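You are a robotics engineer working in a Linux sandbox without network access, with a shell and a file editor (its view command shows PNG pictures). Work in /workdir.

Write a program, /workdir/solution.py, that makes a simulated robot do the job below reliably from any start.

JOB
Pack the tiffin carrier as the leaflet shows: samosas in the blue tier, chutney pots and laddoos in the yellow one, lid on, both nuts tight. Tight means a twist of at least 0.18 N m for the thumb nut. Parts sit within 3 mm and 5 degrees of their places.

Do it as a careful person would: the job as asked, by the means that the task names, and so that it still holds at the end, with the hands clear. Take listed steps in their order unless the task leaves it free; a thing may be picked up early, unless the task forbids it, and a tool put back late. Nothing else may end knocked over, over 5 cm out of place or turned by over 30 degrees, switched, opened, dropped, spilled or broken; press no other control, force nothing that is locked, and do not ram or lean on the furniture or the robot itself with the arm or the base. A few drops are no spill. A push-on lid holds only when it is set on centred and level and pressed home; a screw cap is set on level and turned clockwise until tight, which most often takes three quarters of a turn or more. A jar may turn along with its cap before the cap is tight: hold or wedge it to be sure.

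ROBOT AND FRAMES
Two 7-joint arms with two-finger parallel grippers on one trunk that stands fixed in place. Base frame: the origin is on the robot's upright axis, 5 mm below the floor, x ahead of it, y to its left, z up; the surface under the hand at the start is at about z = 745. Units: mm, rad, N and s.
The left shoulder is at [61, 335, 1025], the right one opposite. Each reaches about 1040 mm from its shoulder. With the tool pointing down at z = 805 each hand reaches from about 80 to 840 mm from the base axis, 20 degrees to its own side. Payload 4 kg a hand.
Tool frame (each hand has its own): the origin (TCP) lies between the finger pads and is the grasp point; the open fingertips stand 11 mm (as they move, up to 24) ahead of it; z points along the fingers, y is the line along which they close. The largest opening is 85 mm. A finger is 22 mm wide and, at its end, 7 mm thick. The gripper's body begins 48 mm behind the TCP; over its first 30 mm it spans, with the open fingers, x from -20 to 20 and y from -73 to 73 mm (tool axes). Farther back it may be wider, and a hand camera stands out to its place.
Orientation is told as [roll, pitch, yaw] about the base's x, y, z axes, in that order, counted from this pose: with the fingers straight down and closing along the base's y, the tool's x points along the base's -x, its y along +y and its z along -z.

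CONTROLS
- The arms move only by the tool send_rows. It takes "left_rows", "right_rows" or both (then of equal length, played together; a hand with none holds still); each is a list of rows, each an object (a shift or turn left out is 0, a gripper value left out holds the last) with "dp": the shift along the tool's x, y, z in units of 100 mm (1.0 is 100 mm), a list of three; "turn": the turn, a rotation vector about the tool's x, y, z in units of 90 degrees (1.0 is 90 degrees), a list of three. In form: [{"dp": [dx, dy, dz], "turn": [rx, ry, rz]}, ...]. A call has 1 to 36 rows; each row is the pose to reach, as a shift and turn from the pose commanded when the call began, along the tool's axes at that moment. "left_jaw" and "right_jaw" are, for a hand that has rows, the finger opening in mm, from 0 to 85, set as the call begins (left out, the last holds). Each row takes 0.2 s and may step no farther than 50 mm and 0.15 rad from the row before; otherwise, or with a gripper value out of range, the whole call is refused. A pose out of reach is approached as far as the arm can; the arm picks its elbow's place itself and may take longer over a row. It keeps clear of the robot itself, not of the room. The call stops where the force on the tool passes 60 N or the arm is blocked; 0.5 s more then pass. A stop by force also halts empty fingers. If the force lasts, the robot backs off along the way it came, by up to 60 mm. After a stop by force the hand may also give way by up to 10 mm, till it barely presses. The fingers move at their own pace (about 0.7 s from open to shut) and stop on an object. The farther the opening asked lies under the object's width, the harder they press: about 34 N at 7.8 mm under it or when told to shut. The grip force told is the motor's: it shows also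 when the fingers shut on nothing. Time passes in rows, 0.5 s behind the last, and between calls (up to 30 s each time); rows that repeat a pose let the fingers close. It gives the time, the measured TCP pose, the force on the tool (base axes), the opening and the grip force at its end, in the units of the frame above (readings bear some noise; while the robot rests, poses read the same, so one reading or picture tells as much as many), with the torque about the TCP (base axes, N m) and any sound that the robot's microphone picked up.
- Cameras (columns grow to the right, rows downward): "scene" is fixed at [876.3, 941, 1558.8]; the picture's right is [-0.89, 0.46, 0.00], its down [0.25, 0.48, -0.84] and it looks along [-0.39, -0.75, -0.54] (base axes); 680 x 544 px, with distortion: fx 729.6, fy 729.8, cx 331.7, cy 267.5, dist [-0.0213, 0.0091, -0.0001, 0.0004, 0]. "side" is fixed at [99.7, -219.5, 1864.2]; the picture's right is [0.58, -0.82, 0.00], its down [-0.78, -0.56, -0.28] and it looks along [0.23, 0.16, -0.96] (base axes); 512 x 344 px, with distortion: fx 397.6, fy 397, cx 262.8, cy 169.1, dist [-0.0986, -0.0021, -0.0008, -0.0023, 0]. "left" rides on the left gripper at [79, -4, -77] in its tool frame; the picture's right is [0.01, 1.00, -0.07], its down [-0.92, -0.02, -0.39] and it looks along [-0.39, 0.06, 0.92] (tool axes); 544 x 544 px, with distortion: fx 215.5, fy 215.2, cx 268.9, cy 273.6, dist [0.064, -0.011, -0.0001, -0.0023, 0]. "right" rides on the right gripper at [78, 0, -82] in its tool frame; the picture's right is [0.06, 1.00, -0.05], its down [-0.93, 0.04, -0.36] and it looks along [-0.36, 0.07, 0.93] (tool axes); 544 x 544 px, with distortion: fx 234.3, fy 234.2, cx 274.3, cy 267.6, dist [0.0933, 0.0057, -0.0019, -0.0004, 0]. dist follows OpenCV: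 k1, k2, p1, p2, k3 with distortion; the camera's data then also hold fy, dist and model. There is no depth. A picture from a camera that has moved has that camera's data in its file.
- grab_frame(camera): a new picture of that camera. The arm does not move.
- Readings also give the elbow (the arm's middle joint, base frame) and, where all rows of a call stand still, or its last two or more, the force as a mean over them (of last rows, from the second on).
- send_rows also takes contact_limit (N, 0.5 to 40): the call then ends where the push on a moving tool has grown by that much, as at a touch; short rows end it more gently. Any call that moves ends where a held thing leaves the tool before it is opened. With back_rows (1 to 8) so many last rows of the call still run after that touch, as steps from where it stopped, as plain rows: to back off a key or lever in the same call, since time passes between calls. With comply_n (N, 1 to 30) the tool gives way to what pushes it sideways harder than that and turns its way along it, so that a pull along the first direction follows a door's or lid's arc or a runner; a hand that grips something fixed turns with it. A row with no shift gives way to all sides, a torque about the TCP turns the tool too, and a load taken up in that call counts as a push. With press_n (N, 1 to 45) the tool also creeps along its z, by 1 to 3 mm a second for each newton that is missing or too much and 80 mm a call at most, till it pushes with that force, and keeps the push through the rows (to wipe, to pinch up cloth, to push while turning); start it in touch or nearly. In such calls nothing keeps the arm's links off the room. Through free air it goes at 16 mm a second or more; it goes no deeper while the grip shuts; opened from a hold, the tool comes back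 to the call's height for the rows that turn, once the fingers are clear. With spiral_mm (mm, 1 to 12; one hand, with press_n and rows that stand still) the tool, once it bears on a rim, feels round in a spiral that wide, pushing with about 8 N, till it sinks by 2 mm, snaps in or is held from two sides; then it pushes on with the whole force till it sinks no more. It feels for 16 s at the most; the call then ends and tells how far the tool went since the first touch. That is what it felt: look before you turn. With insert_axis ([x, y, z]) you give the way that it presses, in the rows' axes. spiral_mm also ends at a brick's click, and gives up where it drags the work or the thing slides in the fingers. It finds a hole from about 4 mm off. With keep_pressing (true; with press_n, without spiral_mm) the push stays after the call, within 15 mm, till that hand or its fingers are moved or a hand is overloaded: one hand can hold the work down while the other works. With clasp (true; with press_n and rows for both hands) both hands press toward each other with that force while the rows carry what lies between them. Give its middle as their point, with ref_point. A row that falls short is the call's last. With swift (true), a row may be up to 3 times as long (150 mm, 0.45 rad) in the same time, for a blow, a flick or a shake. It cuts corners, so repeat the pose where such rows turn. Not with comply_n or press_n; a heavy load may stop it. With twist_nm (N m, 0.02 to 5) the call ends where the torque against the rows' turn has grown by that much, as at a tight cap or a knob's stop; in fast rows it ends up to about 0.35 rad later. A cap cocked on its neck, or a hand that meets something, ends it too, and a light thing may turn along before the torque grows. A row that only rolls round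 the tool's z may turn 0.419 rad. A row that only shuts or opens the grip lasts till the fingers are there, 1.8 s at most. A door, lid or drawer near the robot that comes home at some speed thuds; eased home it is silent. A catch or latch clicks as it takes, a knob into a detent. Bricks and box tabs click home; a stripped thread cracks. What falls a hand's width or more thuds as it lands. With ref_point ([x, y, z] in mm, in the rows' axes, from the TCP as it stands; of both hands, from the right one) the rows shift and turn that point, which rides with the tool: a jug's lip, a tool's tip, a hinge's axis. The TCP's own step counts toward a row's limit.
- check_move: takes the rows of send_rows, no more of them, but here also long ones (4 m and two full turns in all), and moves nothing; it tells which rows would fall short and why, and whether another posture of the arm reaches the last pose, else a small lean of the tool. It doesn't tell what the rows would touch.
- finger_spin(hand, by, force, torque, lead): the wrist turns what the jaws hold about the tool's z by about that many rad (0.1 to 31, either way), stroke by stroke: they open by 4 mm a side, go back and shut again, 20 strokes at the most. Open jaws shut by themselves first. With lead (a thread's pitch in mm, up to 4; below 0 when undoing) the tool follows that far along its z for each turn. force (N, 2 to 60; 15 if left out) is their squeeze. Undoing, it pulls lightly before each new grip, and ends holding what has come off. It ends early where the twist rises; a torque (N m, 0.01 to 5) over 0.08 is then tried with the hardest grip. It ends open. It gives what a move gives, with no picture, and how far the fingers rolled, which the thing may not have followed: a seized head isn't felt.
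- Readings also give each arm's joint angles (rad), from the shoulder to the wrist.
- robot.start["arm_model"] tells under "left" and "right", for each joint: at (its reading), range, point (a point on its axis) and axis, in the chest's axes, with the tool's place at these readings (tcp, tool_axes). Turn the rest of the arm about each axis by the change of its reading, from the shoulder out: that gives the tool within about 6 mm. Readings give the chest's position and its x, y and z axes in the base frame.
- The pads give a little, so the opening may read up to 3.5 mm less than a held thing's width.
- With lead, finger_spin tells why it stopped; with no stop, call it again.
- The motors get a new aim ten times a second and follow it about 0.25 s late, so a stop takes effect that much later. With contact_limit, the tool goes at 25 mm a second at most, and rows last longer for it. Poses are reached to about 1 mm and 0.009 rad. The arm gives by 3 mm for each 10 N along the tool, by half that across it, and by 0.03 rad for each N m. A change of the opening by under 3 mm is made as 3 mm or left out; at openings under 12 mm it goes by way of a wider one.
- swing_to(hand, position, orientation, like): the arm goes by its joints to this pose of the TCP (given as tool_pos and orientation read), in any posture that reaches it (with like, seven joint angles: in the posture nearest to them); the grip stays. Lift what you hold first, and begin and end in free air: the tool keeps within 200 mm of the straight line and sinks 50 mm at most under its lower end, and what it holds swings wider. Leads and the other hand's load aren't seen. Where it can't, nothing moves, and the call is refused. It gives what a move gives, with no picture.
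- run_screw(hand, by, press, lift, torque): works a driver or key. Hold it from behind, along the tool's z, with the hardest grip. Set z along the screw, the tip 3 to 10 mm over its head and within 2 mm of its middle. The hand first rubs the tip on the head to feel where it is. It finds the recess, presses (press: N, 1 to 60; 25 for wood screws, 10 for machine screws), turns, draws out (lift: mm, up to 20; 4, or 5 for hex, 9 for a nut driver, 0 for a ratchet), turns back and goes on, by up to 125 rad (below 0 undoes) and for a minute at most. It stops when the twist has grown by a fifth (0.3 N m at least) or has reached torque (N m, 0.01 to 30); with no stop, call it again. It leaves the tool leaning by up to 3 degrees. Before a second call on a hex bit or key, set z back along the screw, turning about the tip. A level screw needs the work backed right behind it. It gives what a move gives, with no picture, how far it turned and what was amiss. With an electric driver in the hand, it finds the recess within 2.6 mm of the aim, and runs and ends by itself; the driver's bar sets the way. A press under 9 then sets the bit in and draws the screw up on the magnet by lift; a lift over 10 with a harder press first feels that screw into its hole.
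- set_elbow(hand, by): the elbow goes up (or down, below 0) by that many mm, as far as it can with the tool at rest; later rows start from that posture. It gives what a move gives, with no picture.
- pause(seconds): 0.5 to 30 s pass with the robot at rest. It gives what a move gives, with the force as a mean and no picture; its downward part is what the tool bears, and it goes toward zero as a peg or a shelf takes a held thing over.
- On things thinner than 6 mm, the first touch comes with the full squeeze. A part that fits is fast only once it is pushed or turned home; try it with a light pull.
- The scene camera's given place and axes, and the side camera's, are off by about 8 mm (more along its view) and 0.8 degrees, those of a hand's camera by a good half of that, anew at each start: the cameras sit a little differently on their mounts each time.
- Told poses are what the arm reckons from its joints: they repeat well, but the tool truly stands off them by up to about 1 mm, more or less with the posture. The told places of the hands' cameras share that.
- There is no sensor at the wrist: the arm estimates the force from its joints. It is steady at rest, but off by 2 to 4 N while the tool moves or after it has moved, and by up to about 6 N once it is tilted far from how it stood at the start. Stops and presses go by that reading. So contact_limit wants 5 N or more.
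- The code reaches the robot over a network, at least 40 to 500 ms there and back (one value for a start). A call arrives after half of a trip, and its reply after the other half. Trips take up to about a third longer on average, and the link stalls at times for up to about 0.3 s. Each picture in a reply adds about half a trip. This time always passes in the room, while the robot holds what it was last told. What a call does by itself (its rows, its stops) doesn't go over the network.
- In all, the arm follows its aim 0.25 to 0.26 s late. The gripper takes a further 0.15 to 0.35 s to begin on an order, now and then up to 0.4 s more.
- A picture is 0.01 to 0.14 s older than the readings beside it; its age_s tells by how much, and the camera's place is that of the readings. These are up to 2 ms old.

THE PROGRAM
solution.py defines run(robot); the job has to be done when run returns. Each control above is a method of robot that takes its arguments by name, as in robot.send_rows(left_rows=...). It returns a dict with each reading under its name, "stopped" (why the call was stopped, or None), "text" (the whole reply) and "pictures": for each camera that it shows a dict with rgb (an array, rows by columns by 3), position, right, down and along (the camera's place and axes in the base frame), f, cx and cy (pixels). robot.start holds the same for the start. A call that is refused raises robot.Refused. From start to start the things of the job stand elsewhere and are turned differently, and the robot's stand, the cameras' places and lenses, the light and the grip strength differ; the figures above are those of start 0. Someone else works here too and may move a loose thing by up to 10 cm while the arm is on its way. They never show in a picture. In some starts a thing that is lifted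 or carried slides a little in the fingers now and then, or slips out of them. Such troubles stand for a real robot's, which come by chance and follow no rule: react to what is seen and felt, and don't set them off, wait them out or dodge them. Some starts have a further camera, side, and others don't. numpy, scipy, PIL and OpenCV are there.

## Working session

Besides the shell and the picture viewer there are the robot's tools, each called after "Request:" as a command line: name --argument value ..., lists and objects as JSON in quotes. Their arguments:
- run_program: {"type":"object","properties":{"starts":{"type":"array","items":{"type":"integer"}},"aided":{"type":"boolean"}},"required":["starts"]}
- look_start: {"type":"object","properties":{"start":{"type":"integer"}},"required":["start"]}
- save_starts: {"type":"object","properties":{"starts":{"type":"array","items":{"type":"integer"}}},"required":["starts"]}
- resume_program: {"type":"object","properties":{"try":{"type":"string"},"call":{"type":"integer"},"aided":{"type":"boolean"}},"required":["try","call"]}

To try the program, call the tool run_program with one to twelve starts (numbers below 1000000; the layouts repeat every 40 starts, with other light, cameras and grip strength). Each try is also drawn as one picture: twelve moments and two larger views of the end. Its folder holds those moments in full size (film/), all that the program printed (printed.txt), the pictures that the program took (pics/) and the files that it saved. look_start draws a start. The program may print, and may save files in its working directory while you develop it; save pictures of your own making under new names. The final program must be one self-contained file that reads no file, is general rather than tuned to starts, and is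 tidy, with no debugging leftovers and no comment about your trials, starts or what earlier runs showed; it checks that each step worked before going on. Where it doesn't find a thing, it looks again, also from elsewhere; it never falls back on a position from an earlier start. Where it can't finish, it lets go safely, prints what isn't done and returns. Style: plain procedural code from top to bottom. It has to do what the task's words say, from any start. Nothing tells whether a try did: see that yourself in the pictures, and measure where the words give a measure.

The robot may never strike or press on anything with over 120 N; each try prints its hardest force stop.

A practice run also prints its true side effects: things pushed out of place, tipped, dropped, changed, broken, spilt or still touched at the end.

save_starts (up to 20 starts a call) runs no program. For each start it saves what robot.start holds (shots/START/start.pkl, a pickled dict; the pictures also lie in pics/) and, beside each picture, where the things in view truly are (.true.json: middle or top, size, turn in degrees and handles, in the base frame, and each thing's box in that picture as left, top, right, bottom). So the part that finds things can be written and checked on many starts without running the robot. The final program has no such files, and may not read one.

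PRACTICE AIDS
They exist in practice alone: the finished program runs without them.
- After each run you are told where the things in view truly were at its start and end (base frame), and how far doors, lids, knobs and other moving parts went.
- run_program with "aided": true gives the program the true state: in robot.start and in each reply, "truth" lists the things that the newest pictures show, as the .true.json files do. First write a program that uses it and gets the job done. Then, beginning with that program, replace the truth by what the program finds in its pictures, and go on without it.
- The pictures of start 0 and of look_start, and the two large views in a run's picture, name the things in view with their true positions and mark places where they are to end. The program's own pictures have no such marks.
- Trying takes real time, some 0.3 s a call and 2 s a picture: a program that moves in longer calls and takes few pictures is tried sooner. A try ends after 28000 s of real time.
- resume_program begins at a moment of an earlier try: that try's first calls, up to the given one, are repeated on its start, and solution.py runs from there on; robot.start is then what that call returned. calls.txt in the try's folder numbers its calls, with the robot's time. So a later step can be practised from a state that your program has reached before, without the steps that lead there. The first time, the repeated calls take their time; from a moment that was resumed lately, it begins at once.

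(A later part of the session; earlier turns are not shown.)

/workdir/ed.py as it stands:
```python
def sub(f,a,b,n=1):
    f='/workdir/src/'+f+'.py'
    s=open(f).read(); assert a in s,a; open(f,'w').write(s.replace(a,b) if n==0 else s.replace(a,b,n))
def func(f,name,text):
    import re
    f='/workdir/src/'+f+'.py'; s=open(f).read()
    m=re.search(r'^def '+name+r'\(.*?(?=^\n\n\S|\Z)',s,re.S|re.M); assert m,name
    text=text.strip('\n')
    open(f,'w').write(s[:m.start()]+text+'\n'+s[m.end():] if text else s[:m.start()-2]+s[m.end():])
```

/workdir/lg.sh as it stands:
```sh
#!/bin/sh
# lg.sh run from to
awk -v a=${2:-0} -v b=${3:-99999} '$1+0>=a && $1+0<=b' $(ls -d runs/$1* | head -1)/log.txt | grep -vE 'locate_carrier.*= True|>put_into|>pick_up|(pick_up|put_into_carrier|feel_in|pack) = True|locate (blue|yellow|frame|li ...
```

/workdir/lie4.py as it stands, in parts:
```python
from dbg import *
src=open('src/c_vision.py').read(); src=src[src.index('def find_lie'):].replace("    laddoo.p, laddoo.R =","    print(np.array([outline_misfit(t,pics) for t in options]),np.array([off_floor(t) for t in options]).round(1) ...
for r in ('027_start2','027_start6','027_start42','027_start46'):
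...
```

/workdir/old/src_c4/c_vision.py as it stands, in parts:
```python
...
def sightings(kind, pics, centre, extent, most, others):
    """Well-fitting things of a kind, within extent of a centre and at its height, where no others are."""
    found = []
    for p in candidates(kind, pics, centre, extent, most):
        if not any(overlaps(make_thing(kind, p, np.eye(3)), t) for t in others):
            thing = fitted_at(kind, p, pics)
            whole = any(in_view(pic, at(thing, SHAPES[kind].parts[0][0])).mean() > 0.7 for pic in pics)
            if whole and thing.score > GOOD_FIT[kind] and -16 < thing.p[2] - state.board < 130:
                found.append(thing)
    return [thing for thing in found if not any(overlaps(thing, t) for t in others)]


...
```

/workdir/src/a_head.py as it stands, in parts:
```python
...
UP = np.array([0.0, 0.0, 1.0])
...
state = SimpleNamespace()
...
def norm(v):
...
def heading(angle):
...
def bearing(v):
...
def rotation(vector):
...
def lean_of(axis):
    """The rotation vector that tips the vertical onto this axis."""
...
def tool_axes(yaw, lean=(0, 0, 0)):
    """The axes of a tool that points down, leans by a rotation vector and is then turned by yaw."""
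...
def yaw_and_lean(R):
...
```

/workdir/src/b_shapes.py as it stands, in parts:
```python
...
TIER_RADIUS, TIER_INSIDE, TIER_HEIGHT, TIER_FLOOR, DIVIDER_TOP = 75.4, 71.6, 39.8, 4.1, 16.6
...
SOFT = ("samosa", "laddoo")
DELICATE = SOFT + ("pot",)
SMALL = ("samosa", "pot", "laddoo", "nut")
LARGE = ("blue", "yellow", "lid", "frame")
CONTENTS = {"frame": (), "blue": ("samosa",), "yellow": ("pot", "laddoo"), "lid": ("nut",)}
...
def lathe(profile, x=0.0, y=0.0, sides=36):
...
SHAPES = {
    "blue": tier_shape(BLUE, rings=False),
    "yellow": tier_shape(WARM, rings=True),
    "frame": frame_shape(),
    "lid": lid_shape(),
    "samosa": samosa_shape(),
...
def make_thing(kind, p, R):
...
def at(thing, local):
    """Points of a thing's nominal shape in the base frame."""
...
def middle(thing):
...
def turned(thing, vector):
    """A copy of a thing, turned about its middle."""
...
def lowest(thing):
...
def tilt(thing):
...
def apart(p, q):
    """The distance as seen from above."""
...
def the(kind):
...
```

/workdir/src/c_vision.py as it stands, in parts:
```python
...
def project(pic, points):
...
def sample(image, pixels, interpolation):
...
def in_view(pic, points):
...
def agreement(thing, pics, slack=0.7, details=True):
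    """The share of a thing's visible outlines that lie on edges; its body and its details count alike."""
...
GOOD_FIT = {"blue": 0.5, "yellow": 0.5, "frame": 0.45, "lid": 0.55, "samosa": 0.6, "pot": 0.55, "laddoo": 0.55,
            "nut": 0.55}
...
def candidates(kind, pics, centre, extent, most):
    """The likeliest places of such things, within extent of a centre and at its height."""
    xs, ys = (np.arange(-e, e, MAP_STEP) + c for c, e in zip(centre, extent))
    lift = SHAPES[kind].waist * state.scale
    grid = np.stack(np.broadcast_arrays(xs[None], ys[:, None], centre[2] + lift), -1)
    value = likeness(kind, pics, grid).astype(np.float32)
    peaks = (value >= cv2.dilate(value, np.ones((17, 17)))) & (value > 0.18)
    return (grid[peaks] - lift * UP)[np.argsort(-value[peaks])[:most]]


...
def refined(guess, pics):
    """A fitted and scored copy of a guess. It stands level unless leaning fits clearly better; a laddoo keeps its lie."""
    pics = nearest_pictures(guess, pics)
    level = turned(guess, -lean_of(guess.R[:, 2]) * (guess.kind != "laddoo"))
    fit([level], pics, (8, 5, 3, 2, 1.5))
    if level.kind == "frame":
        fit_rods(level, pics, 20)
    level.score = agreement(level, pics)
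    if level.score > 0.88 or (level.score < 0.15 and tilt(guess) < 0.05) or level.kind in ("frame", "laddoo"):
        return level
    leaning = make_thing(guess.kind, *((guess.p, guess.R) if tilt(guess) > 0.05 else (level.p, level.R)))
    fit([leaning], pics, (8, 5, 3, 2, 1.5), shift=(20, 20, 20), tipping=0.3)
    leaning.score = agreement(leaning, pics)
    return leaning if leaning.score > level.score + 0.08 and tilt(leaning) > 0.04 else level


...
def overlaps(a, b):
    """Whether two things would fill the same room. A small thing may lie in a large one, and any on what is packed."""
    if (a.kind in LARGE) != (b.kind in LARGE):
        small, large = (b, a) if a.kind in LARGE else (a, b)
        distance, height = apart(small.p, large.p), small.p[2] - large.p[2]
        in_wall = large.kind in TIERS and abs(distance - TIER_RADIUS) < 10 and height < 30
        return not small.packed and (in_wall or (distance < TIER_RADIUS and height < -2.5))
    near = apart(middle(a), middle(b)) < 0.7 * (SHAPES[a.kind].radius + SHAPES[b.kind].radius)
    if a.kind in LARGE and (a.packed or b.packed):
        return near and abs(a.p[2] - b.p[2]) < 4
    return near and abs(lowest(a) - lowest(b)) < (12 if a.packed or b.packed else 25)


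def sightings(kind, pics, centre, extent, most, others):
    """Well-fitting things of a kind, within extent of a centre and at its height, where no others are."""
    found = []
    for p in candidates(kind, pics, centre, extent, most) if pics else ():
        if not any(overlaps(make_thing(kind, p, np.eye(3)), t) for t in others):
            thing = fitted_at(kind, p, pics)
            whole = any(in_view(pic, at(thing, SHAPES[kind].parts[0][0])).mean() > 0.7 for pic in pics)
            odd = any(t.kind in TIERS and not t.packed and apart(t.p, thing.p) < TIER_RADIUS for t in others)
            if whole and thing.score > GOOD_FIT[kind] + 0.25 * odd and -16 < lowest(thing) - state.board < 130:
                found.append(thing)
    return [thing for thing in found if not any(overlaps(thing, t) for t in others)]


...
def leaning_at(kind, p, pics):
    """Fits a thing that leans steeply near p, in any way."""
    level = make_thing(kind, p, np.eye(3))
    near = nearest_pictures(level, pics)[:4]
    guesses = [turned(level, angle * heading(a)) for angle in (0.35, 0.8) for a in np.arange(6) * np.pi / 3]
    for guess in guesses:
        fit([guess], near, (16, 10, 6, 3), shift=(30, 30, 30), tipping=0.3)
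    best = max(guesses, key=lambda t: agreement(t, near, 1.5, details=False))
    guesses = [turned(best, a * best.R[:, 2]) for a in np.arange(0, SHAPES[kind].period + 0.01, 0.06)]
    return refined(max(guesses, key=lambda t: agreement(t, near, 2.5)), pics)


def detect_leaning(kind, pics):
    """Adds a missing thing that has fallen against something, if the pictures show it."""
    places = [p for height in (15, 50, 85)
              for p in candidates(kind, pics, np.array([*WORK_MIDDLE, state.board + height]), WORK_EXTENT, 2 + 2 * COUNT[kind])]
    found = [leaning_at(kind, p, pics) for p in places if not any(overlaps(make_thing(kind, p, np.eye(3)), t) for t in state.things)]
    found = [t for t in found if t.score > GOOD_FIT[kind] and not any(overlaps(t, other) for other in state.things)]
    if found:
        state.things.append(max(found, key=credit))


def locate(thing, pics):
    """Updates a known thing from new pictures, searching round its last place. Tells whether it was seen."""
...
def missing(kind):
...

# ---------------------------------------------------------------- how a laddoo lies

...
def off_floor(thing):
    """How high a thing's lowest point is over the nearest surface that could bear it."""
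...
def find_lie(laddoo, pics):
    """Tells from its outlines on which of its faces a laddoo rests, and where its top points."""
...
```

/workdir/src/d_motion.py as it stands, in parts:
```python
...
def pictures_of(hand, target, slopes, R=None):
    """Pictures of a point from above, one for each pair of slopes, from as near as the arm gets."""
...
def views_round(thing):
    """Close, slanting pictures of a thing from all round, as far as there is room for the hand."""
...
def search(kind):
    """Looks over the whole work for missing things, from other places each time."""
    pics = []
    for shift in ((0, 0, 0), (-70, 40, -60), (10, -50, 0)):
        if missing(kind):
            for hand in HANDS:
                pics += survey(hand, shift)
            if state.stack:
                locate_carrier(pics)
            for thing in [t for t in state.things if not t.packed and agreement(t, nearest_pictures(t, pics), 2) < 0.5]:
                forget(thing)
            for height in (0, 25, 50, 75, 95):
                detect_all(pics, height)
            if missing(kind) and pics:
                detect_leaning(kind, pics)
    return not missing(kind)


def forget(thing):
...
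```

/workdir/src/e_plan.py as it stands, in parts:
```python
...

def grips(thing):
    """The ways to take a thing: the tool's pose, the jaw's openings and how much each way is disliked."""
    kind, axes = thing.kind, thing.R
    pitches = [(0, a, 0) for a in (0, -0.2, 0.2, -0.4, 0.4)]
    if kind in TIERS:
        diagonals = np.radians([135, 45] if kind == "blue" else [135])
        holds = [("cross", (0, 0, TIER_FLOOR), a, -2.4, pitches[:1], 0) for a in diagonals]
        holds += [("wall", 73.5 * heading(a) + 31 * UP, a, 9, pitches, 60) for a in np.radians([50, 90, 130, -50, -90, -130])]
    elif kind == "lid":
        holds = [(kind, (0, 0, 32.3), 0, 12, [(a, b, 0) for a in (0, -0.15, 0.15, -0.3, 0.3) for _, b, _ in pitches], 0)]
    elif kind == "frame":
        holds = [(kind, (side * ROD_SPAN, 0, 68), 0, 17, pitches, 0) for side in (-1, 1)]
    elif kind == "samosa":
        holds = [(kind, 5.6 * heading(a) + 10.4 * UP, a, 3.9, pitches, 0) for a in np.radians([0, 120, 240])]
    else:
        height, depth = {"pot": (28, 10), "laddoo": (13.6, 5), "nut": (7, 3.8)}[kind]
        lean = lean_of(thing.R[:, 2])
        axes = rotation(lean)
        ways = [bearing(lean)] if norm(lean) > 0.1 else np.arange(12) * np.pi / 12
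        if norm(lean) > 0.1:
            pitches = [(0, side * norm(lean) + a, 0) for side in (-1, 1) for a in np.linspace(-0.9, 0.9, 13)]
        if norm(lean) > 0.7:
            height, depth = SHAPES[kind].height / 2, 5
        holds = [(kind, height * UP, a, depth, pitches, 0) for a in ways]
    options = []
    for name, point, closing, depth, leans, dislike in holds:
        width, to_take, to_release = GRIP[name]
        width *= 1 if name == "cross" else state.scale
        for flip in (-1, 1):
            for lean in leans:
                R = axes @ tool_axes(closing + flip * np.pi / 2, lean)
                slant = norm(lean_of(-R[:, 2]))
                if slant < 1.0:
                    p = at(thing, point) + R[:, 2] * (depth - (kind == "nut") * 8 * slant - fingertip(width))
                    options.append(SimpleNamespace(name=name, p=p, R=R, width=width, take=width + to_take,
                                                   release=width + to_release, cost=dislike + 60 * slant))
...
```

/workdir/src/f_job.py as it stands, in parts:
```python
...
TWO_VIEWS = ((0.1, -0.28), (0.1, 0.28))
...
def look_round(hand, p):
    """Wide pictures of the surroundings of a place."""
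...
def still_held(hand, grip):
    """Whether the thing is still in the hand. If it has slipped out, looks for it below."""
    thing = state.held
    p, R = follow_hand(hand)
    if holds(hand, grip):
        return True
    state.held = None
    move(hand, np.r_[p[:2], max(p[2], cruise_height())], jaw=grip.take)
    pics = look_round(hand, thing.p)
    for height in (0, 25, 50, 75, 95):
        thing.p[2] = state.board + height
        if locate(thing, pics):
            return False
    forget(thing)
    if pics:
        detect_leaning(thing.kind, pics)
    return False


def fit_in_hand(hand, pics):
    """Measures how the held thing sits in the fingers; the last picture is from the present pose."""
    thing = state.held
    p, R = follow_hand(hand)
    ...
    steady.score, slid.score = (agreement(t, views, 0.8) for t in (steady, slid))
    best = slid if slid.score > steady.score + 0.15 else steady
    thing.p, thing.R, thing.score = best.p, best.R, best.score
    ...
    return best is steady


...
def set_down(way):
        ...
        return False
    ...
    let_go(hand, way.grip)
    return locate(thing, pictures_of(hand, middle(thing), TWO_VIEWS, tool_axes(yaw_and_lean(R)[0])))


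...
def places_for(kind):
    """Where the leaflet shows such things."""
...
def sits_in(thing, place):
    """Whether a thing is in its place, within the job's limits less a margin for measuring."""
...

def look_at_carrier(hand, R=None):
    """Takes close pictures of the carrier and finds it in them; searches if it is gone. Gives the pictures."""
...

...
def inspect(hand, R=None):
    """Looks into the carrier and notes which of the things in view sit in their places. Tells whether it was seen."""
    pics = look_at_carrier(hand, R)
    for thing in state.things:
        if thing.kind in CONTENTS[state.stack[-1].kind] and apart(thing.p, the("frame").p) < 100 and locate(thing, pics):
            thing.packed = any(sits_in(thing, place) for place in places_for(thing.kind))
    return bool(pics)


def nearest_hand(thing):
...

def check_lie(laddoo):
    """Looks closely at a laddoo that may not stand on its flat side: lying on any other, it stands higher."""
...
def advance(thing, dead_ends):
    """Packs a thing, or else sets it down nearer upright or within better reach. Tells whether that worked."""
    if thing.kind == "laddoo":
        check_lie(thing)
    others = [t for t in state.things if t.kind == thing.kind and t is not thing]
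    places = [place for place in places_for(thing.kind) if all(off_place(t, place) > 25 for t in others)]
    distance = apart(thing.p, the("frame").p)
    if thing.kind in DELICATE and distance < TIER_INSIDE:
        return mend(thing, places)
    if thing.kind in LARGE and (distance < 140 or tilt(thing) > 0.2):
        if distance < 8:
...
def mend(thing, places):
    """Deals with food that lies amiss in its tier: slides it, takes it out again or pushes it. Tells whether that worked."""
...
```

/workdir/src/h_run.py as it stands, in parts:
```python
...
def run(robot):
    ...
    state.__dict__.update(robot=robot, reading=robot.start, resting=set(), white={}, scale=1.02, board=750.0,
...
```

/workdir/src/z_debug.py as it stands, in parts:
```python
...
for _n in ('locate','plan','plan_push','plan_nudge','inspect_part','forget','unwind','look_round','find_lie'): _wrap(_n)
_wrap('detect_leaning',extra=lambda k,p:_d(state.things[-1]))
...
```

```bash
cd /workdir && python3 - <<'E'
from ed import *
sub('c_vision','''    level = turned(guess, -lean_of(guess.R[:, 2]) * (guess.kind != "laddoo"))''',
'''    upside_down = guess.kind == "pot" and guess.R[2, 2] < 0
    level = turned(guess, -lean_of(guess.R[:, 2] * (-1 if upside_down else 1)) * (guess.kind != "laddoo"))''')
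sub('c_vision','''    if a.kind in LARGE and (a.packed or b.packed):
        return near and abs(a.p[2] - b.p[2]) < 4
    return near and abs(lowest(a) - lowest(b)) < (12 if a.packed or b.packed else 25)
''','''    return near and abs(lowest(a) - lowest(b)) < (12 if b.packed else 25)
''')
sub('c_vision','''    near = apart(middle(a), middle(b))''','''    if b.kind in LARGE and b.packed:
        return apart(a.p, b.p) < 50 and a.p[2] < at(b, SHAPES[b.kind].height * UP)[2] - 3.5
    near = apart(middle(a), middle(b))''')
sub('c_vision','''"""Whether two things would fill the same room. A small thing may lie in a large one, and any on what is packed."""''','''"""Whether a would fill the same room as b. A small thing may lie in a large one, and any thing on what is packed."""''')
sub('c_vision','''        return not small.packed and (in_wall or (distance < TIER_RADIUS and height < -2.5))''','''        return not small.packed and (in_wall or (distance < TIER_RADIUS and height < -2.5))''')
sub('c_vision','for angle in (0.35, 0.8) for','for angle in (0.35, 0.8, 1.3) for')
sub('c_vision','''    found = [t for t in found if t.score > GOOD_FIT[kind] and not any(overlaps(t, other) for other in state.things)]''',
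'''    least = GOOD_FIT[kind] + (0.15 if kind in SOFT else 0.05)
    found = [t for t in found if t.score > least and not any(overlaps(t, other) for other in state.things)]''')
sub('c_vision','''# ---------------------------------------------------------------- how a laddoo lies''','''# ---------------------------------------------------------------- how laddoos and pots lie''')
open('src/c_vision.py','a').write('''

def find_pot_lid(pot, pics):
    """Tells which end of a pot is its lid, which is of a purer green than the cup."""
    points = at(pot, lathe([(8, SHAPES["pot"].height)], sides=8))
    colours = [np.median(sample(pic.image, project(pic, points)[None], cv2.INTER_LINEAR)[0], 0)
               for pic in pics if in_view(pic, points).all()]
    if colours and all(red > 0.7 * green for red, green, _ in colours):
        other_way = refined(make_thing("pot", points.mean(0), pot.R * [1, -1, -1]), pics)
        pot.p, pot.R = other_way.p, other_way.R
''')
sub('e_plan','''        ways = [bearing(lean)] if norm(lean) > 0.1 else np.arange(12) * np.pi / 12
''','''        ways = bearing(lean) + np.arange(1 if np.sin(norm(lean)) > 0.6 else 12) * np.pi / 12
''')
sub('e_plan','''def grips(thing):''','''def in_carrier(thing):
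    return thing.kind in DELICATE and bool(state.stack) and apart(thing.p, state.stack[0].p) < TIER_INSIDE


def grips(thing):''')
sub('e_plan','''        width *= 1 if name''','''        to_take = 7 if in_carrier(thing) else to_take
        width *= 1 if name''')
sub('e_plan','''    lean = lean_of(thing.R[:, 2])
    upright = rotation(-lean * min(1, 1.25 / (norm(lean) + 1e-9)))
''','''    lean = lean_of(thing.R[:, 2] if tilt(thing) < 2.5 else -grip.R[:, 2])
    upright = rotation(-heading(bearing(lean)) * min(tilt(thing), 1.25))
''')
sub('f_job','''    pics = look_round(hand, thing.p)
    for height in (0, 25, 50, 75, 95):
        thing.p[2] = state.board + height
        if locate(thing, pics):
            return False
    forget(thing)
    if pics:
        detect_leaning(thing.kind, pics)
    return False
''','''    find_fallen(hand, thing)
    return False


def find_fallen(hand, thing):
    """Looks round the place where a thing was lost, on the board and on the carrier; forgets it if it isn't there."""
    state.fallen.add(thing.kind)
    pics = look_round(hand, thing.p)
    for height in (0, 25, 50, 75, 95):
        thing.p[2] = state.board + height
        if locate(thing, pics):
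            return
    forget(thing)
    detect_leaning(thing.kind, pics)
''')
sub('d_motion','if missing(kind) and pics:','if missing(kind):')
sub('c_vision','''    for p in candidates(kind, pics, centre, extent, most) if pics else ():''','''    for p in candidates(kind, pics, centre, extent, most):''')
sub('c_vision','''    xs, ys = (np.arange(-e''','''    if not pics:
        return []
    xs, ys = (np.arange(-e''')
sub('f_job','best = slid if slid.score > steady.score + 0.15 else steady','best = slid if slid.score > max(steady.score + 0.15, 0.55) else steady')
sub('f_job','''    for thing in state.things:
        if thing.kind in CONTENTS[state.stack[-1].kind] and apart(thing.p, the("frame").p) < 100 and locate(thing, pics):
            thing.packed = any(sits_in(thing, place) for place in places_for(thing.kind))
    return bool(pics)
''','''    for thing in [t for t in state.things if t.kind in CONTENTS[state.stack[-1].kind] and apart(t.p, the("frame").p) < 100]:
        if locate(thing, pics):
            thing.packed = any(sits_in(thing, place) for place in places_for(thing.kind))
        elif pics and (not thing.packed or (thing.kind in SOFT and agreement(thing, pics, 2) < 0.3)):
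            thing.packed = False
            find_fallen(hand, thing)
    return bool(pics)
''')
func('f_job','check_lie','''def check_lie(thing):
    """Looks closely at food that may lie on the wrong face: a laddoo that stands too high, or a pot after a fall."""
    if thing.kind == "laddoo" and (tilt(thing) > 0.05 or not -2.5 < off_floor(thing) < 1.3):
        pics = views_round(thing)
        if locate(thing, pics):
            find_lie(thing, pics)
    if thing.kind == "pot" and "pot" in state.fallen:
        pics = views_round(thing)
        if locate(thing, pics):
            find_pot_lid(thing, pics)
''')
sub('f_job','''    if thing.kind == "laddoo":
        check_lie(thing)
    others''','''    check_lie(thing)
    others''')
sub('f_job','''    if thing.kind in DELICATE and distance < TIER_INSIDE:
        return mend(thing, places)
''','''    if thing.kind in SMALL and any(sits_in(thing, place) for place in places):
        return inspect(nearest_hand(thing)) and thing.packed
    if in_carrier(thing):
        return mend(thing, places)
''')
sub('f_job','''    return locate(thing, pictures_of(hand, middle(thing), TWO_VIEWS, tool_axes(yaw_and_lean(R)[0])))
''','''    if not locate(thing, pictures_of(hand, middle(thing), TWO_VIEWS, tool_axes(yaw_and_lean(R)[0]))):
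        find_fallen(hand, thing)
    return True
''')
sub('h_run','vacated=[],','vacated=[], fallen=set(),')
sub('z_debug',"'find_lie')","'find_lie','find_pot_lid')")
E
grep -h "fit_in_hand.*= False" runs/028*/log.txt runs/031*/log.txt runs/033*/log.txt | sed -e 's/\[ */[/g; s/  */ /g' | cut -d' ' -f8- | cut -c1-120; grep -h "locate.*P E.*= False" runs/028*/log.txt runs/033_start{3,12,17}/log.txt | sed -e 's/\[ */[/g; s/  */ /g'| cut -c1-120 | head -8
```

```text
False frame[513.3 -125.8 800. ] y106.3 t0.9 s0.82 E[-0. -0. 0.1 -0.7 1. ] in[0.1 -88.5 79.2]
False frame[539.3 -88.6 782.2] y88.7 t1.2 s0.71 E[1.5 0.5 0.2 0.7 0. ] in[-3.7 -86.4 78. ]
False yellow[465.5 7.5 873.6] y84.7 t0.4 s0.86 E[0.6 0.4 -0.5 -0.3 0. ] in[-0.4 0.2 35.9]
False samosa[647.8 -256.1 781.2] y96.2 t31.3 s0.73 E[-0.6 1.8 -0.7 6.2 29. ] in[4.6 7.6 29.6]
False blue[568.1 -244.3 892.3] y97.9 t0.2 s0.83 E[0. -0.2 -0.2 -0.1 0. ] in[-0.1 -0.5 33.6]
False frame[513.8 -124. 800.2] y106.2 t1.1 s0.77 E[0.2 -0.1 0.3 0.2 1. ] in[0.9 -88.3 79.6]
False pot[556.5 233.5 787.1] y1.5 t18.1 s0.90 E[0.1 1.6 0.6 0. 18. ] in[-7.9 1. 39.7]
False pot[543.7 -8.7 871.8] y-20.0 t0.4 s0.83 E[0.7 -0.6 1.6 0. 0. ] in[0.8 -0.2 38.6]
False samosa[624.7 -61. 793.8] y-161.9 t0.6 s0.47 E[-13.7 17. 14.6 59.1 111. ] in[-0.2 10.8 29.3]
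False samosa[459.4 79.1 799.7] y-96.3 t2.2 s0.73 E[2. 1.5 -1.5 -1.3 1. ] in[4.2 7.7 28.1]
False frame[457.5 -174.9 794.1] y119.9 t2.5 s0.55 E[0.5 0.4 3.8 0.9 0. ] in[1.2 -86.5 80.2]
False pot[492.5 -185.5 824.7] y-1.9 t0.5 s0.47 E[-7.4 4.5 13.7 0. 160. ] in[5.1 0.9 41.8]
False pot[408.2 -162.6 843.2] y8.1 t26.9 s0.88 E[-0.7 -1. 0.4 0. 159. ] in[1.4 -0.8 40.3]
False pot[459.4 -20. 783.9] y-127.1 t6.4 s0.81 E[2. 1.3 0.7 0. 180. ] in[6.7 1.4 36.6]
False frame[466.6 -168.2 796. ] y98.6 t2.0 s0.72 E[0.8 0.7 1.2 0.6 1. ] in[1.3 -87.5 80. ]
False blue[565.7 -245.5 892.7] y97.2 t0.5 s0.83 E[0.6 0.4 0.1 0.2 0. ] in[0. -0.9 33.9]
False pot[474.5 -100.3 832.1] y-13.0 t0.4 s0.95 E[0.4 -0.3 1.5 0. 0. ] in[-0.1 -0.1 39.1]
False frame[503. -131.3 790. ] y-64.7 t0.8 s0.79 E[0.3 -0.1 0.7 0.3 1. ] in[5.9 -90.5 79.9]
False frame[571.7 -20.6 791.6] y-120.8 t1.1 s0.75 E[-0.1 0.5 0.5 0.2 1. ] in[-2.7 89.3 78.6]
False pot[421.5 -66.8 809.3] y-3.7 t0.3 s0.40 E[6.5 -6.7 15.8 0. 159. ] in[6. 0.9 40.2]
False pot[419.3 72.1 768.4] y-0.3 t5.5 s0.85 E[-0.3 1.7 -0.2 0. 180. ] in[1.4 0.8 37.1]
False pot[421.3 71.5 768.8] y-0.4 t6.2 s0.85 E[0.2 1.2 0.1 0. 180. ] in[1.5 0.8 37.1]
False pot[416.5 -55.7 825. ] y-140.2 t20.4 s0.86 E[-0.6 1.6 0.4 0. 164. ] in[8.9 0.7 36.2]
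False pot[356.2 22.1 768.3] y-141.2 t6.1 s0.81 E[-0.3 1.6 -0.3 0. 180. ] in[1.8 0.8 37.2]
False pot[419.7 -59.6 820. ] y33.2 t13.5 s0.68 E[0.3 -1.8 -0. 0. 164. ] in[-7.1 1.6 39.9]
699 1296 p161 locate nut[550. -2.1 841.2] y-0.5 t0.0 s0.93P E[1. -0.1 0.2 0. 0. ] [2] = False 
```

```bash
cd /workdir && python3 - <<'E'
from ed import *
sub('f_job','''    if thing.kind in SMALL and any(sits_in(thing, place) for place in places):
        return inspect(nearest_hand(thing)) and thing.packed
''','')
sub('f_job','''        if locate(thing, pics):
            return
    forget(thing)''','''        if locate(thing, pics):
            thing.packed = in_place(thing)
            return
    forget(thing)''')
sub('f_job','''            thing.packed = any(sits_in(thing, place) for place in places_for(thing.kind))
''','''            thing.packed = in_place(thing)
''')
sub('f_job','''def look_at_carrier(''','''def in_place(thing):
    """Whether a small thing sits in one of its places on the carrier as it now stands."""
    due = bool(state.stack) and thing.kind in CONTENTS[state.stack[-1].kind]
    return due and any(sits_in(thing, place) for place in places_for(thing.kind))


def look_at_carrier(''')
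E
grep -l "fit_in_hand.*= False \(blue\|yellow\)" runs/*/log.txt; for r in 028 031 033; do for f in runs/${r}_*/log.txt; do echo -n "${f#runs/} "; grep "fit_in_hand.* \(blue\|yellow\|lid\|nut\)\[" $f | sed -e 's/.*= [A-Za-z]* \(.\).*in\[.* \([0-9.]*\) *\]/\1\2/' | tr '\n' ' ' | cut -c1-90; done; done; ./lg.sh 033_start12 70 100 200 | grep -A12 "plan blue" | head -16
```

```text
runs/014_start0/log.txt
runs/015_start1/log.txt
runs/015_start7/log.txt
runs/024_start5/log.txt
runs/028_start2/log.txt
runs/031_start12/log.txt
runs/033_start12/log.txt
028_start10/log.txt b30.2 y47.4 l43.9 n27.2 n28.3 n27.5 
028_start12/log.txt b30.7 y31.1 l45.8 n31.5 n26.8 
028_start13/log.txt b29.7 
028_start17/log.txt b30.2 y30.7 l45.1 n25.7 n27.2 n24.4 
028_start2/log.txt b29.2 y35.9 
028_start3/log.txt b30.3 y28.4 l43.8 n26.1 n27.5 
028_start42/log.txt b30.8 y28.7 l n25.9 n27.2 
028_start6/log.txt b30.2 y l44.9 n28.8 n26.9 
031_start1/log.txt b29.9 
031_start12/log.txt b33.6 y30.9 l44.8 n26.1 n32.2 
031_start13/log.txt b30.2 y l44.5 n27.5 n26.9 
031_start17/log.txt b30.4 y30.1 l48.3 n26.6 n28.4 n27.1 
031_start2/log.txt b29.9 y29.7 l44.3 n26.9 n27.5 n26. 
031_start3/log.txt b30.4 y30.4 
033_start0/log.txt b30.3 y30.1 
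033_start1/log.txt b30.6 
033_start11/log.txt b30.5 y30.1 
033_start12/log.txt b33.9 y30.7 l44.1 n n26.8 
033_start17/log.txt b32.6 y31.6 l45.4 n28.8 n28.4 n26.3 
033_start3/log.txt b y30.6 l44.7 n26.9 n27.3 
033_start4/log.txt b30.8 y30.1 y47.2 y47.1 y30.5 l45.1 n26.2 n27.4 n27.3 n27.4 n28.1 
033_start5/log.txt b30.2 b30.2 b30.6 y30.1 
033_start7/log.txt b30.2 
033_start8/log.txt b29.9 y29.7 
```

```bash
cd /workdir && cat mk.sh && ./mk.sh && wc -l src/*.py solution.py && python3 -m pyflakes solution.py | head
```

```text
#!/bin/sh
cd /workdir
if [ "$1" = final ]; then cat src/[a-y]_*.py > solution.py; else cat src/[a-y]_*.py $1 src/z_debug.py > solution.py; fi
python3 -m py_compile solution.py
    69 src/a_head.py
   150 src/b_shapes.py
   416 src/c_vision.py
   310 src/d_motion.py
   227 src/e_plan.py
   500 src/f_job.py
   128 src/g_nuts.py
    44 src/h_run.py
    98 src/z_debug.py
  1942 solution.py
  3884 total
python3.13: No module named pyflakes
```

```bash
cd /workdir && cat src/g_nuts.py src/h_run.py src/z_debug.py
```

```text
# ---------------------------------------------------------------- tightening the nuts

THREAD_PITCH = 1.0
LONG_STROKE, SHORT_STROKE = 2.1, 0.4
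SEATING_TWIST = 0.27
TIGHTENING_TWISTS = (0.3,) * 10 + (0.26,) * 6
NUT_OPENING = 37


def nut_gap(nut):
    return nut.p[2] - middle(the("lid"))[2]


def make_turner(hand, nut):
    """Where a hand stands to turn a nut, and the range in which its camera stays clear of the other hand.

    yaw is the tool's at the start of a stroke, and angle tells how far it has turned clockwise from there.
    """
    p = np.r_[nut.p[:2], middle(the("lid"))[2] + 5 + fingertip(GRIP["nut"][0])] - state.correction[hand][2]
    facing_lid = bearing(the("lid").p - nut.p)
    excess = max(0, winding(hand, p, tool_axes(facing_lid), near=5) - 5.65)
    yaw = facing_lid - excess if hand == "left" else facing_lid + LONG_STROKE
    return SimpleNamespace(hand=hand, p=p, yaw=yaw, stroke=LONG_STROKE - excess, angle=0.0)


def turner_pose(turner, angle):
    return turner.p - THREAD_PITCH * angle / (2 * np.pi) * UP, tool_axes(turner.yaw - angle)


def reach_for_nut(turner):
    """Lowers the open fingers round a nut while the other hand stays where it is. Tells whether they got there."""
    hand = turner.hand
    turner.angle = turner.stroke / 2
    p, R = turner_pose(turner, turner.angle)
    state.resting.discard(hand)
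    if not cross(hand, p + 40 * UP, R, NUT_OPENING + 3):
        return False
    settle(hand, p + 24 * UP, R)
    turner.p = turner.p + (state.aim[hand][0] - p) * [1, 1, 0]
    return not move_by(hand, -24 * UP, step=3, contact_limit=6)


def roll(turners, angles, step, jaw, **options):
    """Sets the jaws, then turns these hands together to these angles. Gives the reason if they were stopped."""
    count = 1 + int(max(abs(angle - t.angle) for t, angle in zip(turners, angles)) / step)
    paths = {t.hand: [state.aim[t.hand]] * 2 + [turner_pose(t, a) for a in np.linspace(t.angle, angle, count + 1)]
             for t, angle in zip(turners, angles)}
    stopped = play(paths, jaw, **options)
    for t in turners:
        t.angle = wrap(t.yaw - yaw_and_lean(state.aim[t.hand][1])[0])
    return stopped


def has_nut(turner):
    return holds(turner.hand, SimpleNamespace(name="nut", width=GRIP["nut"][0] * state.scale))


def run_down(turners):
    """Turns these hands' nuts in step until one bears on the lid. Tells whether one does."""
    stroke = min(t.stroke for t in turners)
    for _ in range(int(10 * 2 * np.pi / stroke)):
        roll(turners, [0.0] * len(turners), 0.38, NUT_OPENING)
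        stopped = roll(turners, [stroke] * len(turners), 0.22, 0, twist_nm=SEATING_TWIST)
        if stopped or not all(map(has_nut, turners)):
            return all(map(has_nut, turners))
    return False


def withstanding(turners, hands, twist):
    """Those of these hands whose nuts, gripped afresh, stop a stroke with this twist.

    The stroke is short, since slipping fingers would wander off the nut in a long one, and all jaws close along the
    lid's rim, so that the carrier can't swing out of them.
    """
    starts = [0.0 if t.hand == "left" else t.stroke - SHORT_STROKE for t in turners]
    roll(turners, starts, 0.38, NUT_OPENING)
    roll(turners, starts, 0.38, 0)
    return {t.hand for t in turners if t.hand in hands and all(map(has_nut, turners))
            and "torque" in (roll([t], [t.angle + SHORT_STROKE], 0.04, 0, twist_nm=twist) or "")}


def pull_tight(turners):
    """Runs the nuts down till each withstands three twists in a row, as one may be noise. Tells whether both did."""
    loose = set(HANDS)
    for twist in TIGHTENING_TWISTS:
        if not run_down([t for t in turners if t.hand in loose]):
            return False
        firm = loose
        for _ in range(3):
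            firm = firm and withstanding(turners, firm, twist)
        loose = loose - firm
        if not loose or not all(map(has_nut, turners)):
            break
    return not loose


def look_at_nuts(nuts):
    """Finds the carrier and notes which nuts are on their rods. Tells whether both are."""
    lid = the("lid")
    views = [tool_axes(bearing(lid.R[:, 0]) + side * np.pi / 2) for side in (-1, 1)]
    for hand in sorted(HANDS, key=lambda h: h in state.resting):
        pics = look_at_carrier(hand, min(views, key=lambda R: abs(winding(hand, lid.p, R) - 3.5)))
        for nut in nuts:
            nut.packed = locate(nut, pics) and any(off_place(nut, place) < 9 for place in places_for("nut"))
        if all(nut.packed for nut in nuts):
            return True
    return False


def tighten_nuts():
    """Tightens both nuts at once, a hand on each, since one alone would lever the tiers up. Tells whether they are tight."""
    nuts = sorted((t for t in state.things if t.kind == "nut"), key=lambda t: -t.p[1])
    tight = False
    for attempt in range(5):
        if not look_at_nuts(nuts):
            return False
        tight = tight and max(map(nut_gap, nuts)) < 3
        if tight or attempt == 4:
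            break
        turners = [make_turner(hand, nut) for hand, nut in zip(HANDS, nuts)]
        tight = all(map(reach_for_nut, sorted(turners, key=lambda t: t.hand in state.resting))) and pull_tight(turners)
        for hand in HANDS:
            if hand not in state.resting:
                set_jaw(hand, NUT_OPENING + 3)
                move_by(hand, 30 * UP, step=8)
    return tight


# ---------------------------------------------------------------- the job

def do_job():
    """Takes the leaflet's steps in their order, going back to one that has come undone."""
    first_look()
    if not set_up_frame():
        return
    for _ in range(24):
        if not open_steps():
            state.tight = tighten_nuts()
        if not open_steps() or not pack(open_steps()[0]):
            return


def clear_hands():
    """Lowers what a hand may still hold until it rests, lets go and takes the hands away."""
    for hand in HANDS:
        state.aim[hand] = measured(hand)
        if hand not in state.resting:
            if state.held is not None:
                follow_hand(hand)
                move_by(hand, (state.board - 8 - lowest(state.held)) * UP, step=3, contact_limit=5)
                state.held = None
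            set_jaw(hand, opening(hand) + 10)
            move_by(hand, -30 * state.aim[hand][1][:, 2], step=8)
    for hand in HANDS:
        park(hand)


def run(robot):
    state.__dict__.clear()
    state.__dict__.update(robot=robot, reading=robot.start, resting=set(), white={}, scale=1.02, board=750.0,
                          correction={hand: np.zeros((4, 3)) for hand in HANDS}, things=[], doubted=[], stack=[], vacated=[], fallen=set(),
                          held=None, setbacks=0, carrier_lost=False, tight=False, random=np.random.default_rng(0))
    state.aim = {hand: measured(hand) for hand in HANDS}
    for task in (do_job, clear_hands):
        try:
            task()
        except robot.Refused as refusal:
            print("The robot refused a move:", refusal)
    to_do = [LEAFLET[kind] for kind in open_steps()] + ["both nuts tight"] * (not state.tight)
    print("Not done: " + "; ".join(to_do) if to_do else "The tiffin carrier is packed and both nuts are tight.")


import pickle, time, traceback
_LOG=[]; _PICS=[]; _T={'truth':[]}; _N={}
np.set_printoptions(precision=1,suppress=True,linewidth=200)
_NAMES={'tiffin frame':'frame','blue tier':'blue','yellow tier':'yellow','samosa':'samosa','chutney pot':'pot','laddoo':'laddoo','tiffin lid':'lid','thumb nut':'nut'}
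def _log(*a): _LOG.append('%d %.0f p%d %s'%(_N.get('calls',0),state.reading['clock'],len(_PICS),'  '*_N.get('depth',0))+' '.join(str(x) for x in a))
def _err(t):
    H={'frame':105.6,'lid':39}.get(t.kind,SHAPES[t.kind].height); best=None
    for q in _T['truth']:
        if _NAMES.get(q['name'])!=t.kind: continue
        cc=np.array(q['centre'],float); y=np.radians(q['yaw']); c=at(t,[0,0,H/2])
        if t.kind=='samosa': y+=np.pi/2; cc-=5.65*state.scale*heading(y)
        per=SHAPES[t.kind].period
        e=np.r_[c-cc,np.degrees(wrap(bearing(t.R[:,0])-y,per)) if per else 0,q['tilt']]
        if best is None or norm(e[:3])<norm(best[:3]): best=e
    return '' if best is None else ' E%s'%best
def _d(t):
    if isinstance(t,SimpleNamespace):
        if hasattr(t,'kind'): return '%s%s y%.1f t%.1f s%.2f%s'%(t.kind,t.p,np.degrees(bearing(t.R[:,0])),np.degrees(tilt(t)),t.score,'P' if t.packed else '')+_err(t)
        if hasattr(t,'grip'): return 'way(%s c%.0f %s lean%.2f to %s%s)'%(t.hand,t.cost,t.grip.name,norm(lean_of(-t.grip.R[:,2])),t.place.anchor.kind,at(t.place.anchor,t.place.local))
        return ''
    if isinstance(t,list): return '[%d]'%len(t)
    if isinstance(t,np.ndarray): return str(t) if t.shape==(3,) else ''
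    return str(t)[:70]
def _wrap(name,enter=False,extra=None):
    if name not in globals(): return
    f=globals()[name]
    def g(*a,**k):
        if enter: _log('>'+name,*map(_d,a))
        if name in ('pack','tighten_nuts'):
            pickle.dump({k:v for k,v in vars(state).items() if k!='robot'},open('state_%d.pkl'%_N.get('calls',0),'wb'))
        _N['depth']=_N.get('depth',0)+1
        try: r=f(*a,**k)
        finally: _N['depth']-=1
        key=name+('' if r is None or (len(r) if isinstance(r,list) else r) else '!'); _N[key]=_N.get(key,0)+1
        _log(name,*([] if enter else map(_d,a)),'=',_d(r),extra(*a,**k) if extra else ''); return r
    globals()[name]=g
for _n in ('pack','nudge','push','pick_up','set_down','put_into_carrier','feel_in','search','tighten','tighten_nuts'): _wrap(_n,True)
for _n in ('locate','plan','plan_push','plan_nudge','inspect_part','forget','unwind','look_round','find_lie','find_pot_lid'): _wrap(_n)
_wrap('detect_leaning',extra=lambda k,p:_d(state.things[-1]))
_wrap('locate_carrier',extra=lambda p:_d(state.stack[0]))
_wrap('inspect',extra=lambda h,R=None:' '.join('%s%s'%(min(((t.p-at(q.anchor,q.local))@spin(bearing(q.anchor.R@q.local)) for q in places_for(t.kind)),key=norm),'P' if t.packed else '-') for t in state.things if t.kind in CONTENTS[state.stack[-1].kind] and apart(t.p,the('frame').p)<100)+_rel())
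_wrap('fit_in_hand',extra=lambda h,p:'%s in%s'%(_d(state.held),state.in_hand[0]))
_wrap('close_gently',extra=lambda h,w,s:'%.2f %.1f'%(w-_T['jaw'],squeeze(h)))
_wrap('settle',extra=lambda h,p,R,l=0:'e%s %s'%(measured(h)[0]-p,rotation_vector(measured(h)[1]@R.T)*1e3))
_wrap('first_look',extra=lambda:'scale %.3f board %.1f\n'%(state.scale,state.board)+'\n'.join(map(_d,state.things)))
def _tr(*a):
    tr=_T['truth']; f=[q for q in tr if 'frame' in q['name']]
    if not f: return ''
    f=f[0]; Rf=spin(np.radians(f['yaw']))
    return 'TRUE %s y%s nuts%s %s'%(f['centre'][:2],f['yaw'],[(q['centre'][2],(q['yaw']-f['yaw'])%360) for q in sorted(tr,key=lambda q:-q['centre'][1]) if 'nut' in q['name'] and 'thumb' in q['name']],[q['foot_top_z'] for q in tr if q['name'] in ('yellow tier','tiffin lid')])
def _probe(ts,an,step,jaw,**k):
    o=' '.join('%s a%.2f T%.2f F%.0f w%.0f'%(t.hand[0],t.angle,state.reading[t.hand+'_torque'][2],norm(state.reading[t.hand+'_wrist_force']),opening(t.hand)) for t in ts)
    return o+' '+str(k.get('twist_nm',''))
_wrap('roll',extra=_probe); _wrap('reach_for_nut'); _wrap('run_down'); _wrap('pull_tight')
_wrap('look_at_nuts',extra=lambda n:'gaps%s '%(np.array([nut_gap(t) for t in n]))+_tr())
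_let_go=let_go
def let_go(hand,grip):
    t=state.held; p,R=measured(hand); _T['rel']=(t,p+R@state.in_hand[0],R*[1,-np.sign(state.in_hand[0][1]),1]); _let_go(hand,grip)
def _rel():
    if 'rel' not in _T: return ''
    if _T['rel'][0].kind=='frame': return ''
    t,p,R=_T.pop('rel'); g=min((at(q.anchor,q.local) for q in places_for(t.kind)),key=lambda g:norm(g-p))
    return ' REL aim%s fall%s'%((p-g)@R,(t.p-p)@R)
_cross=cross
def cross(hand,p,R,jaw=None):
    global _goal
    _goal=(p,R); return _cross(hand,p,R,jaw)
_arrived=arrived
def arrived(hand,p,R):
    r=_arrived(hand,p,R)
    if not r: _log('SHORT',hand,p,measured(hand)[0],rotation_vector(measured(hand)[1]@R.T)*1e3,state.reading[hand+'_joint angles'],reachable(hand,p,R),'%.2f'%winding(hand,p,R))
    return r
class _Robot:
    def __init__(s,r): s.r=r; s.start=r.start; s.Refused=r.Refused
    def __getattr__(s,n):
        def f(**k):
            if _N.get('calls',0)>_T.get('limit',2200) or state.__dict__.get('reading',s.start)['clock']-s.start['clock']>_T.get('tlimit',4200): raise RuntimeError('LIMIT')
            r=getattr(s.r,n)(**k); _N['calls']=_N.get('calls',0)+1
            if n=='grab_frame':
                h=k['camera']; _T['truth']=r.get('truth',[]); c={a:b for a,b in r['pictures'][h].items() if a!='rgb'}
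                c.update(tool=measured(h),jaw=opening(h),hand=h,truth=_T['truth'],call=_N['calls'],things=pickle.dumps((state.things,state.held,state.stack))); _PICS.append(c)
            elif n!='check_move':
                h=k.get('hand') or ('left' if 'left_rows' in k else 'right'); o={a:(round(b,1) if isinstance(b,float) and b>1 else b) for a,b in k.items() if not a.endswith('rows')}
                _T['jaw']=k.get(h+'_jaw',_T.get('jaw')); tail=r['text'].split(']]')[-1].strip()
                if tail or r['stopped'] or (o and (len(k.get(h+'_rows',[]))<=4 or list(o)!=[h+'_jaw'])):
                    _log('.',h[0],o,r[h+'_tool_pos'],'F',r[h+'_wrist_force'],'T',r[h+'_torque'][2],'j%.2f'%r[h+'_joint angles'][6] if n=='finger_spin' else '','w',r[h+'_grip_width'],r[h+'_finger_force'],(tail or r['stopped'] or '')[:150].replace('\n',' '))
            return r
        return f
_run=run
def run(robot):
    t0=time.process_time()
    try: _run(_Robot(robot))
    except Exception: _LOG.append(traceback.format_exc()); print(traceback.format_exc()[-500:])
    open('log.txt','w').write('\n'.join(_LOG)+'\n')
    pickle.dump((_PICS,{k:v for k,v in vars(state).items() if k!='robot'}),open('dbg.pkl','wb'))
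    print('cpu %.0f'%(time.process_time()-t0),{k:v for k,v in _N.items() if '!' in k or k in('settle','search','unwind','set_down','look_round')})
```

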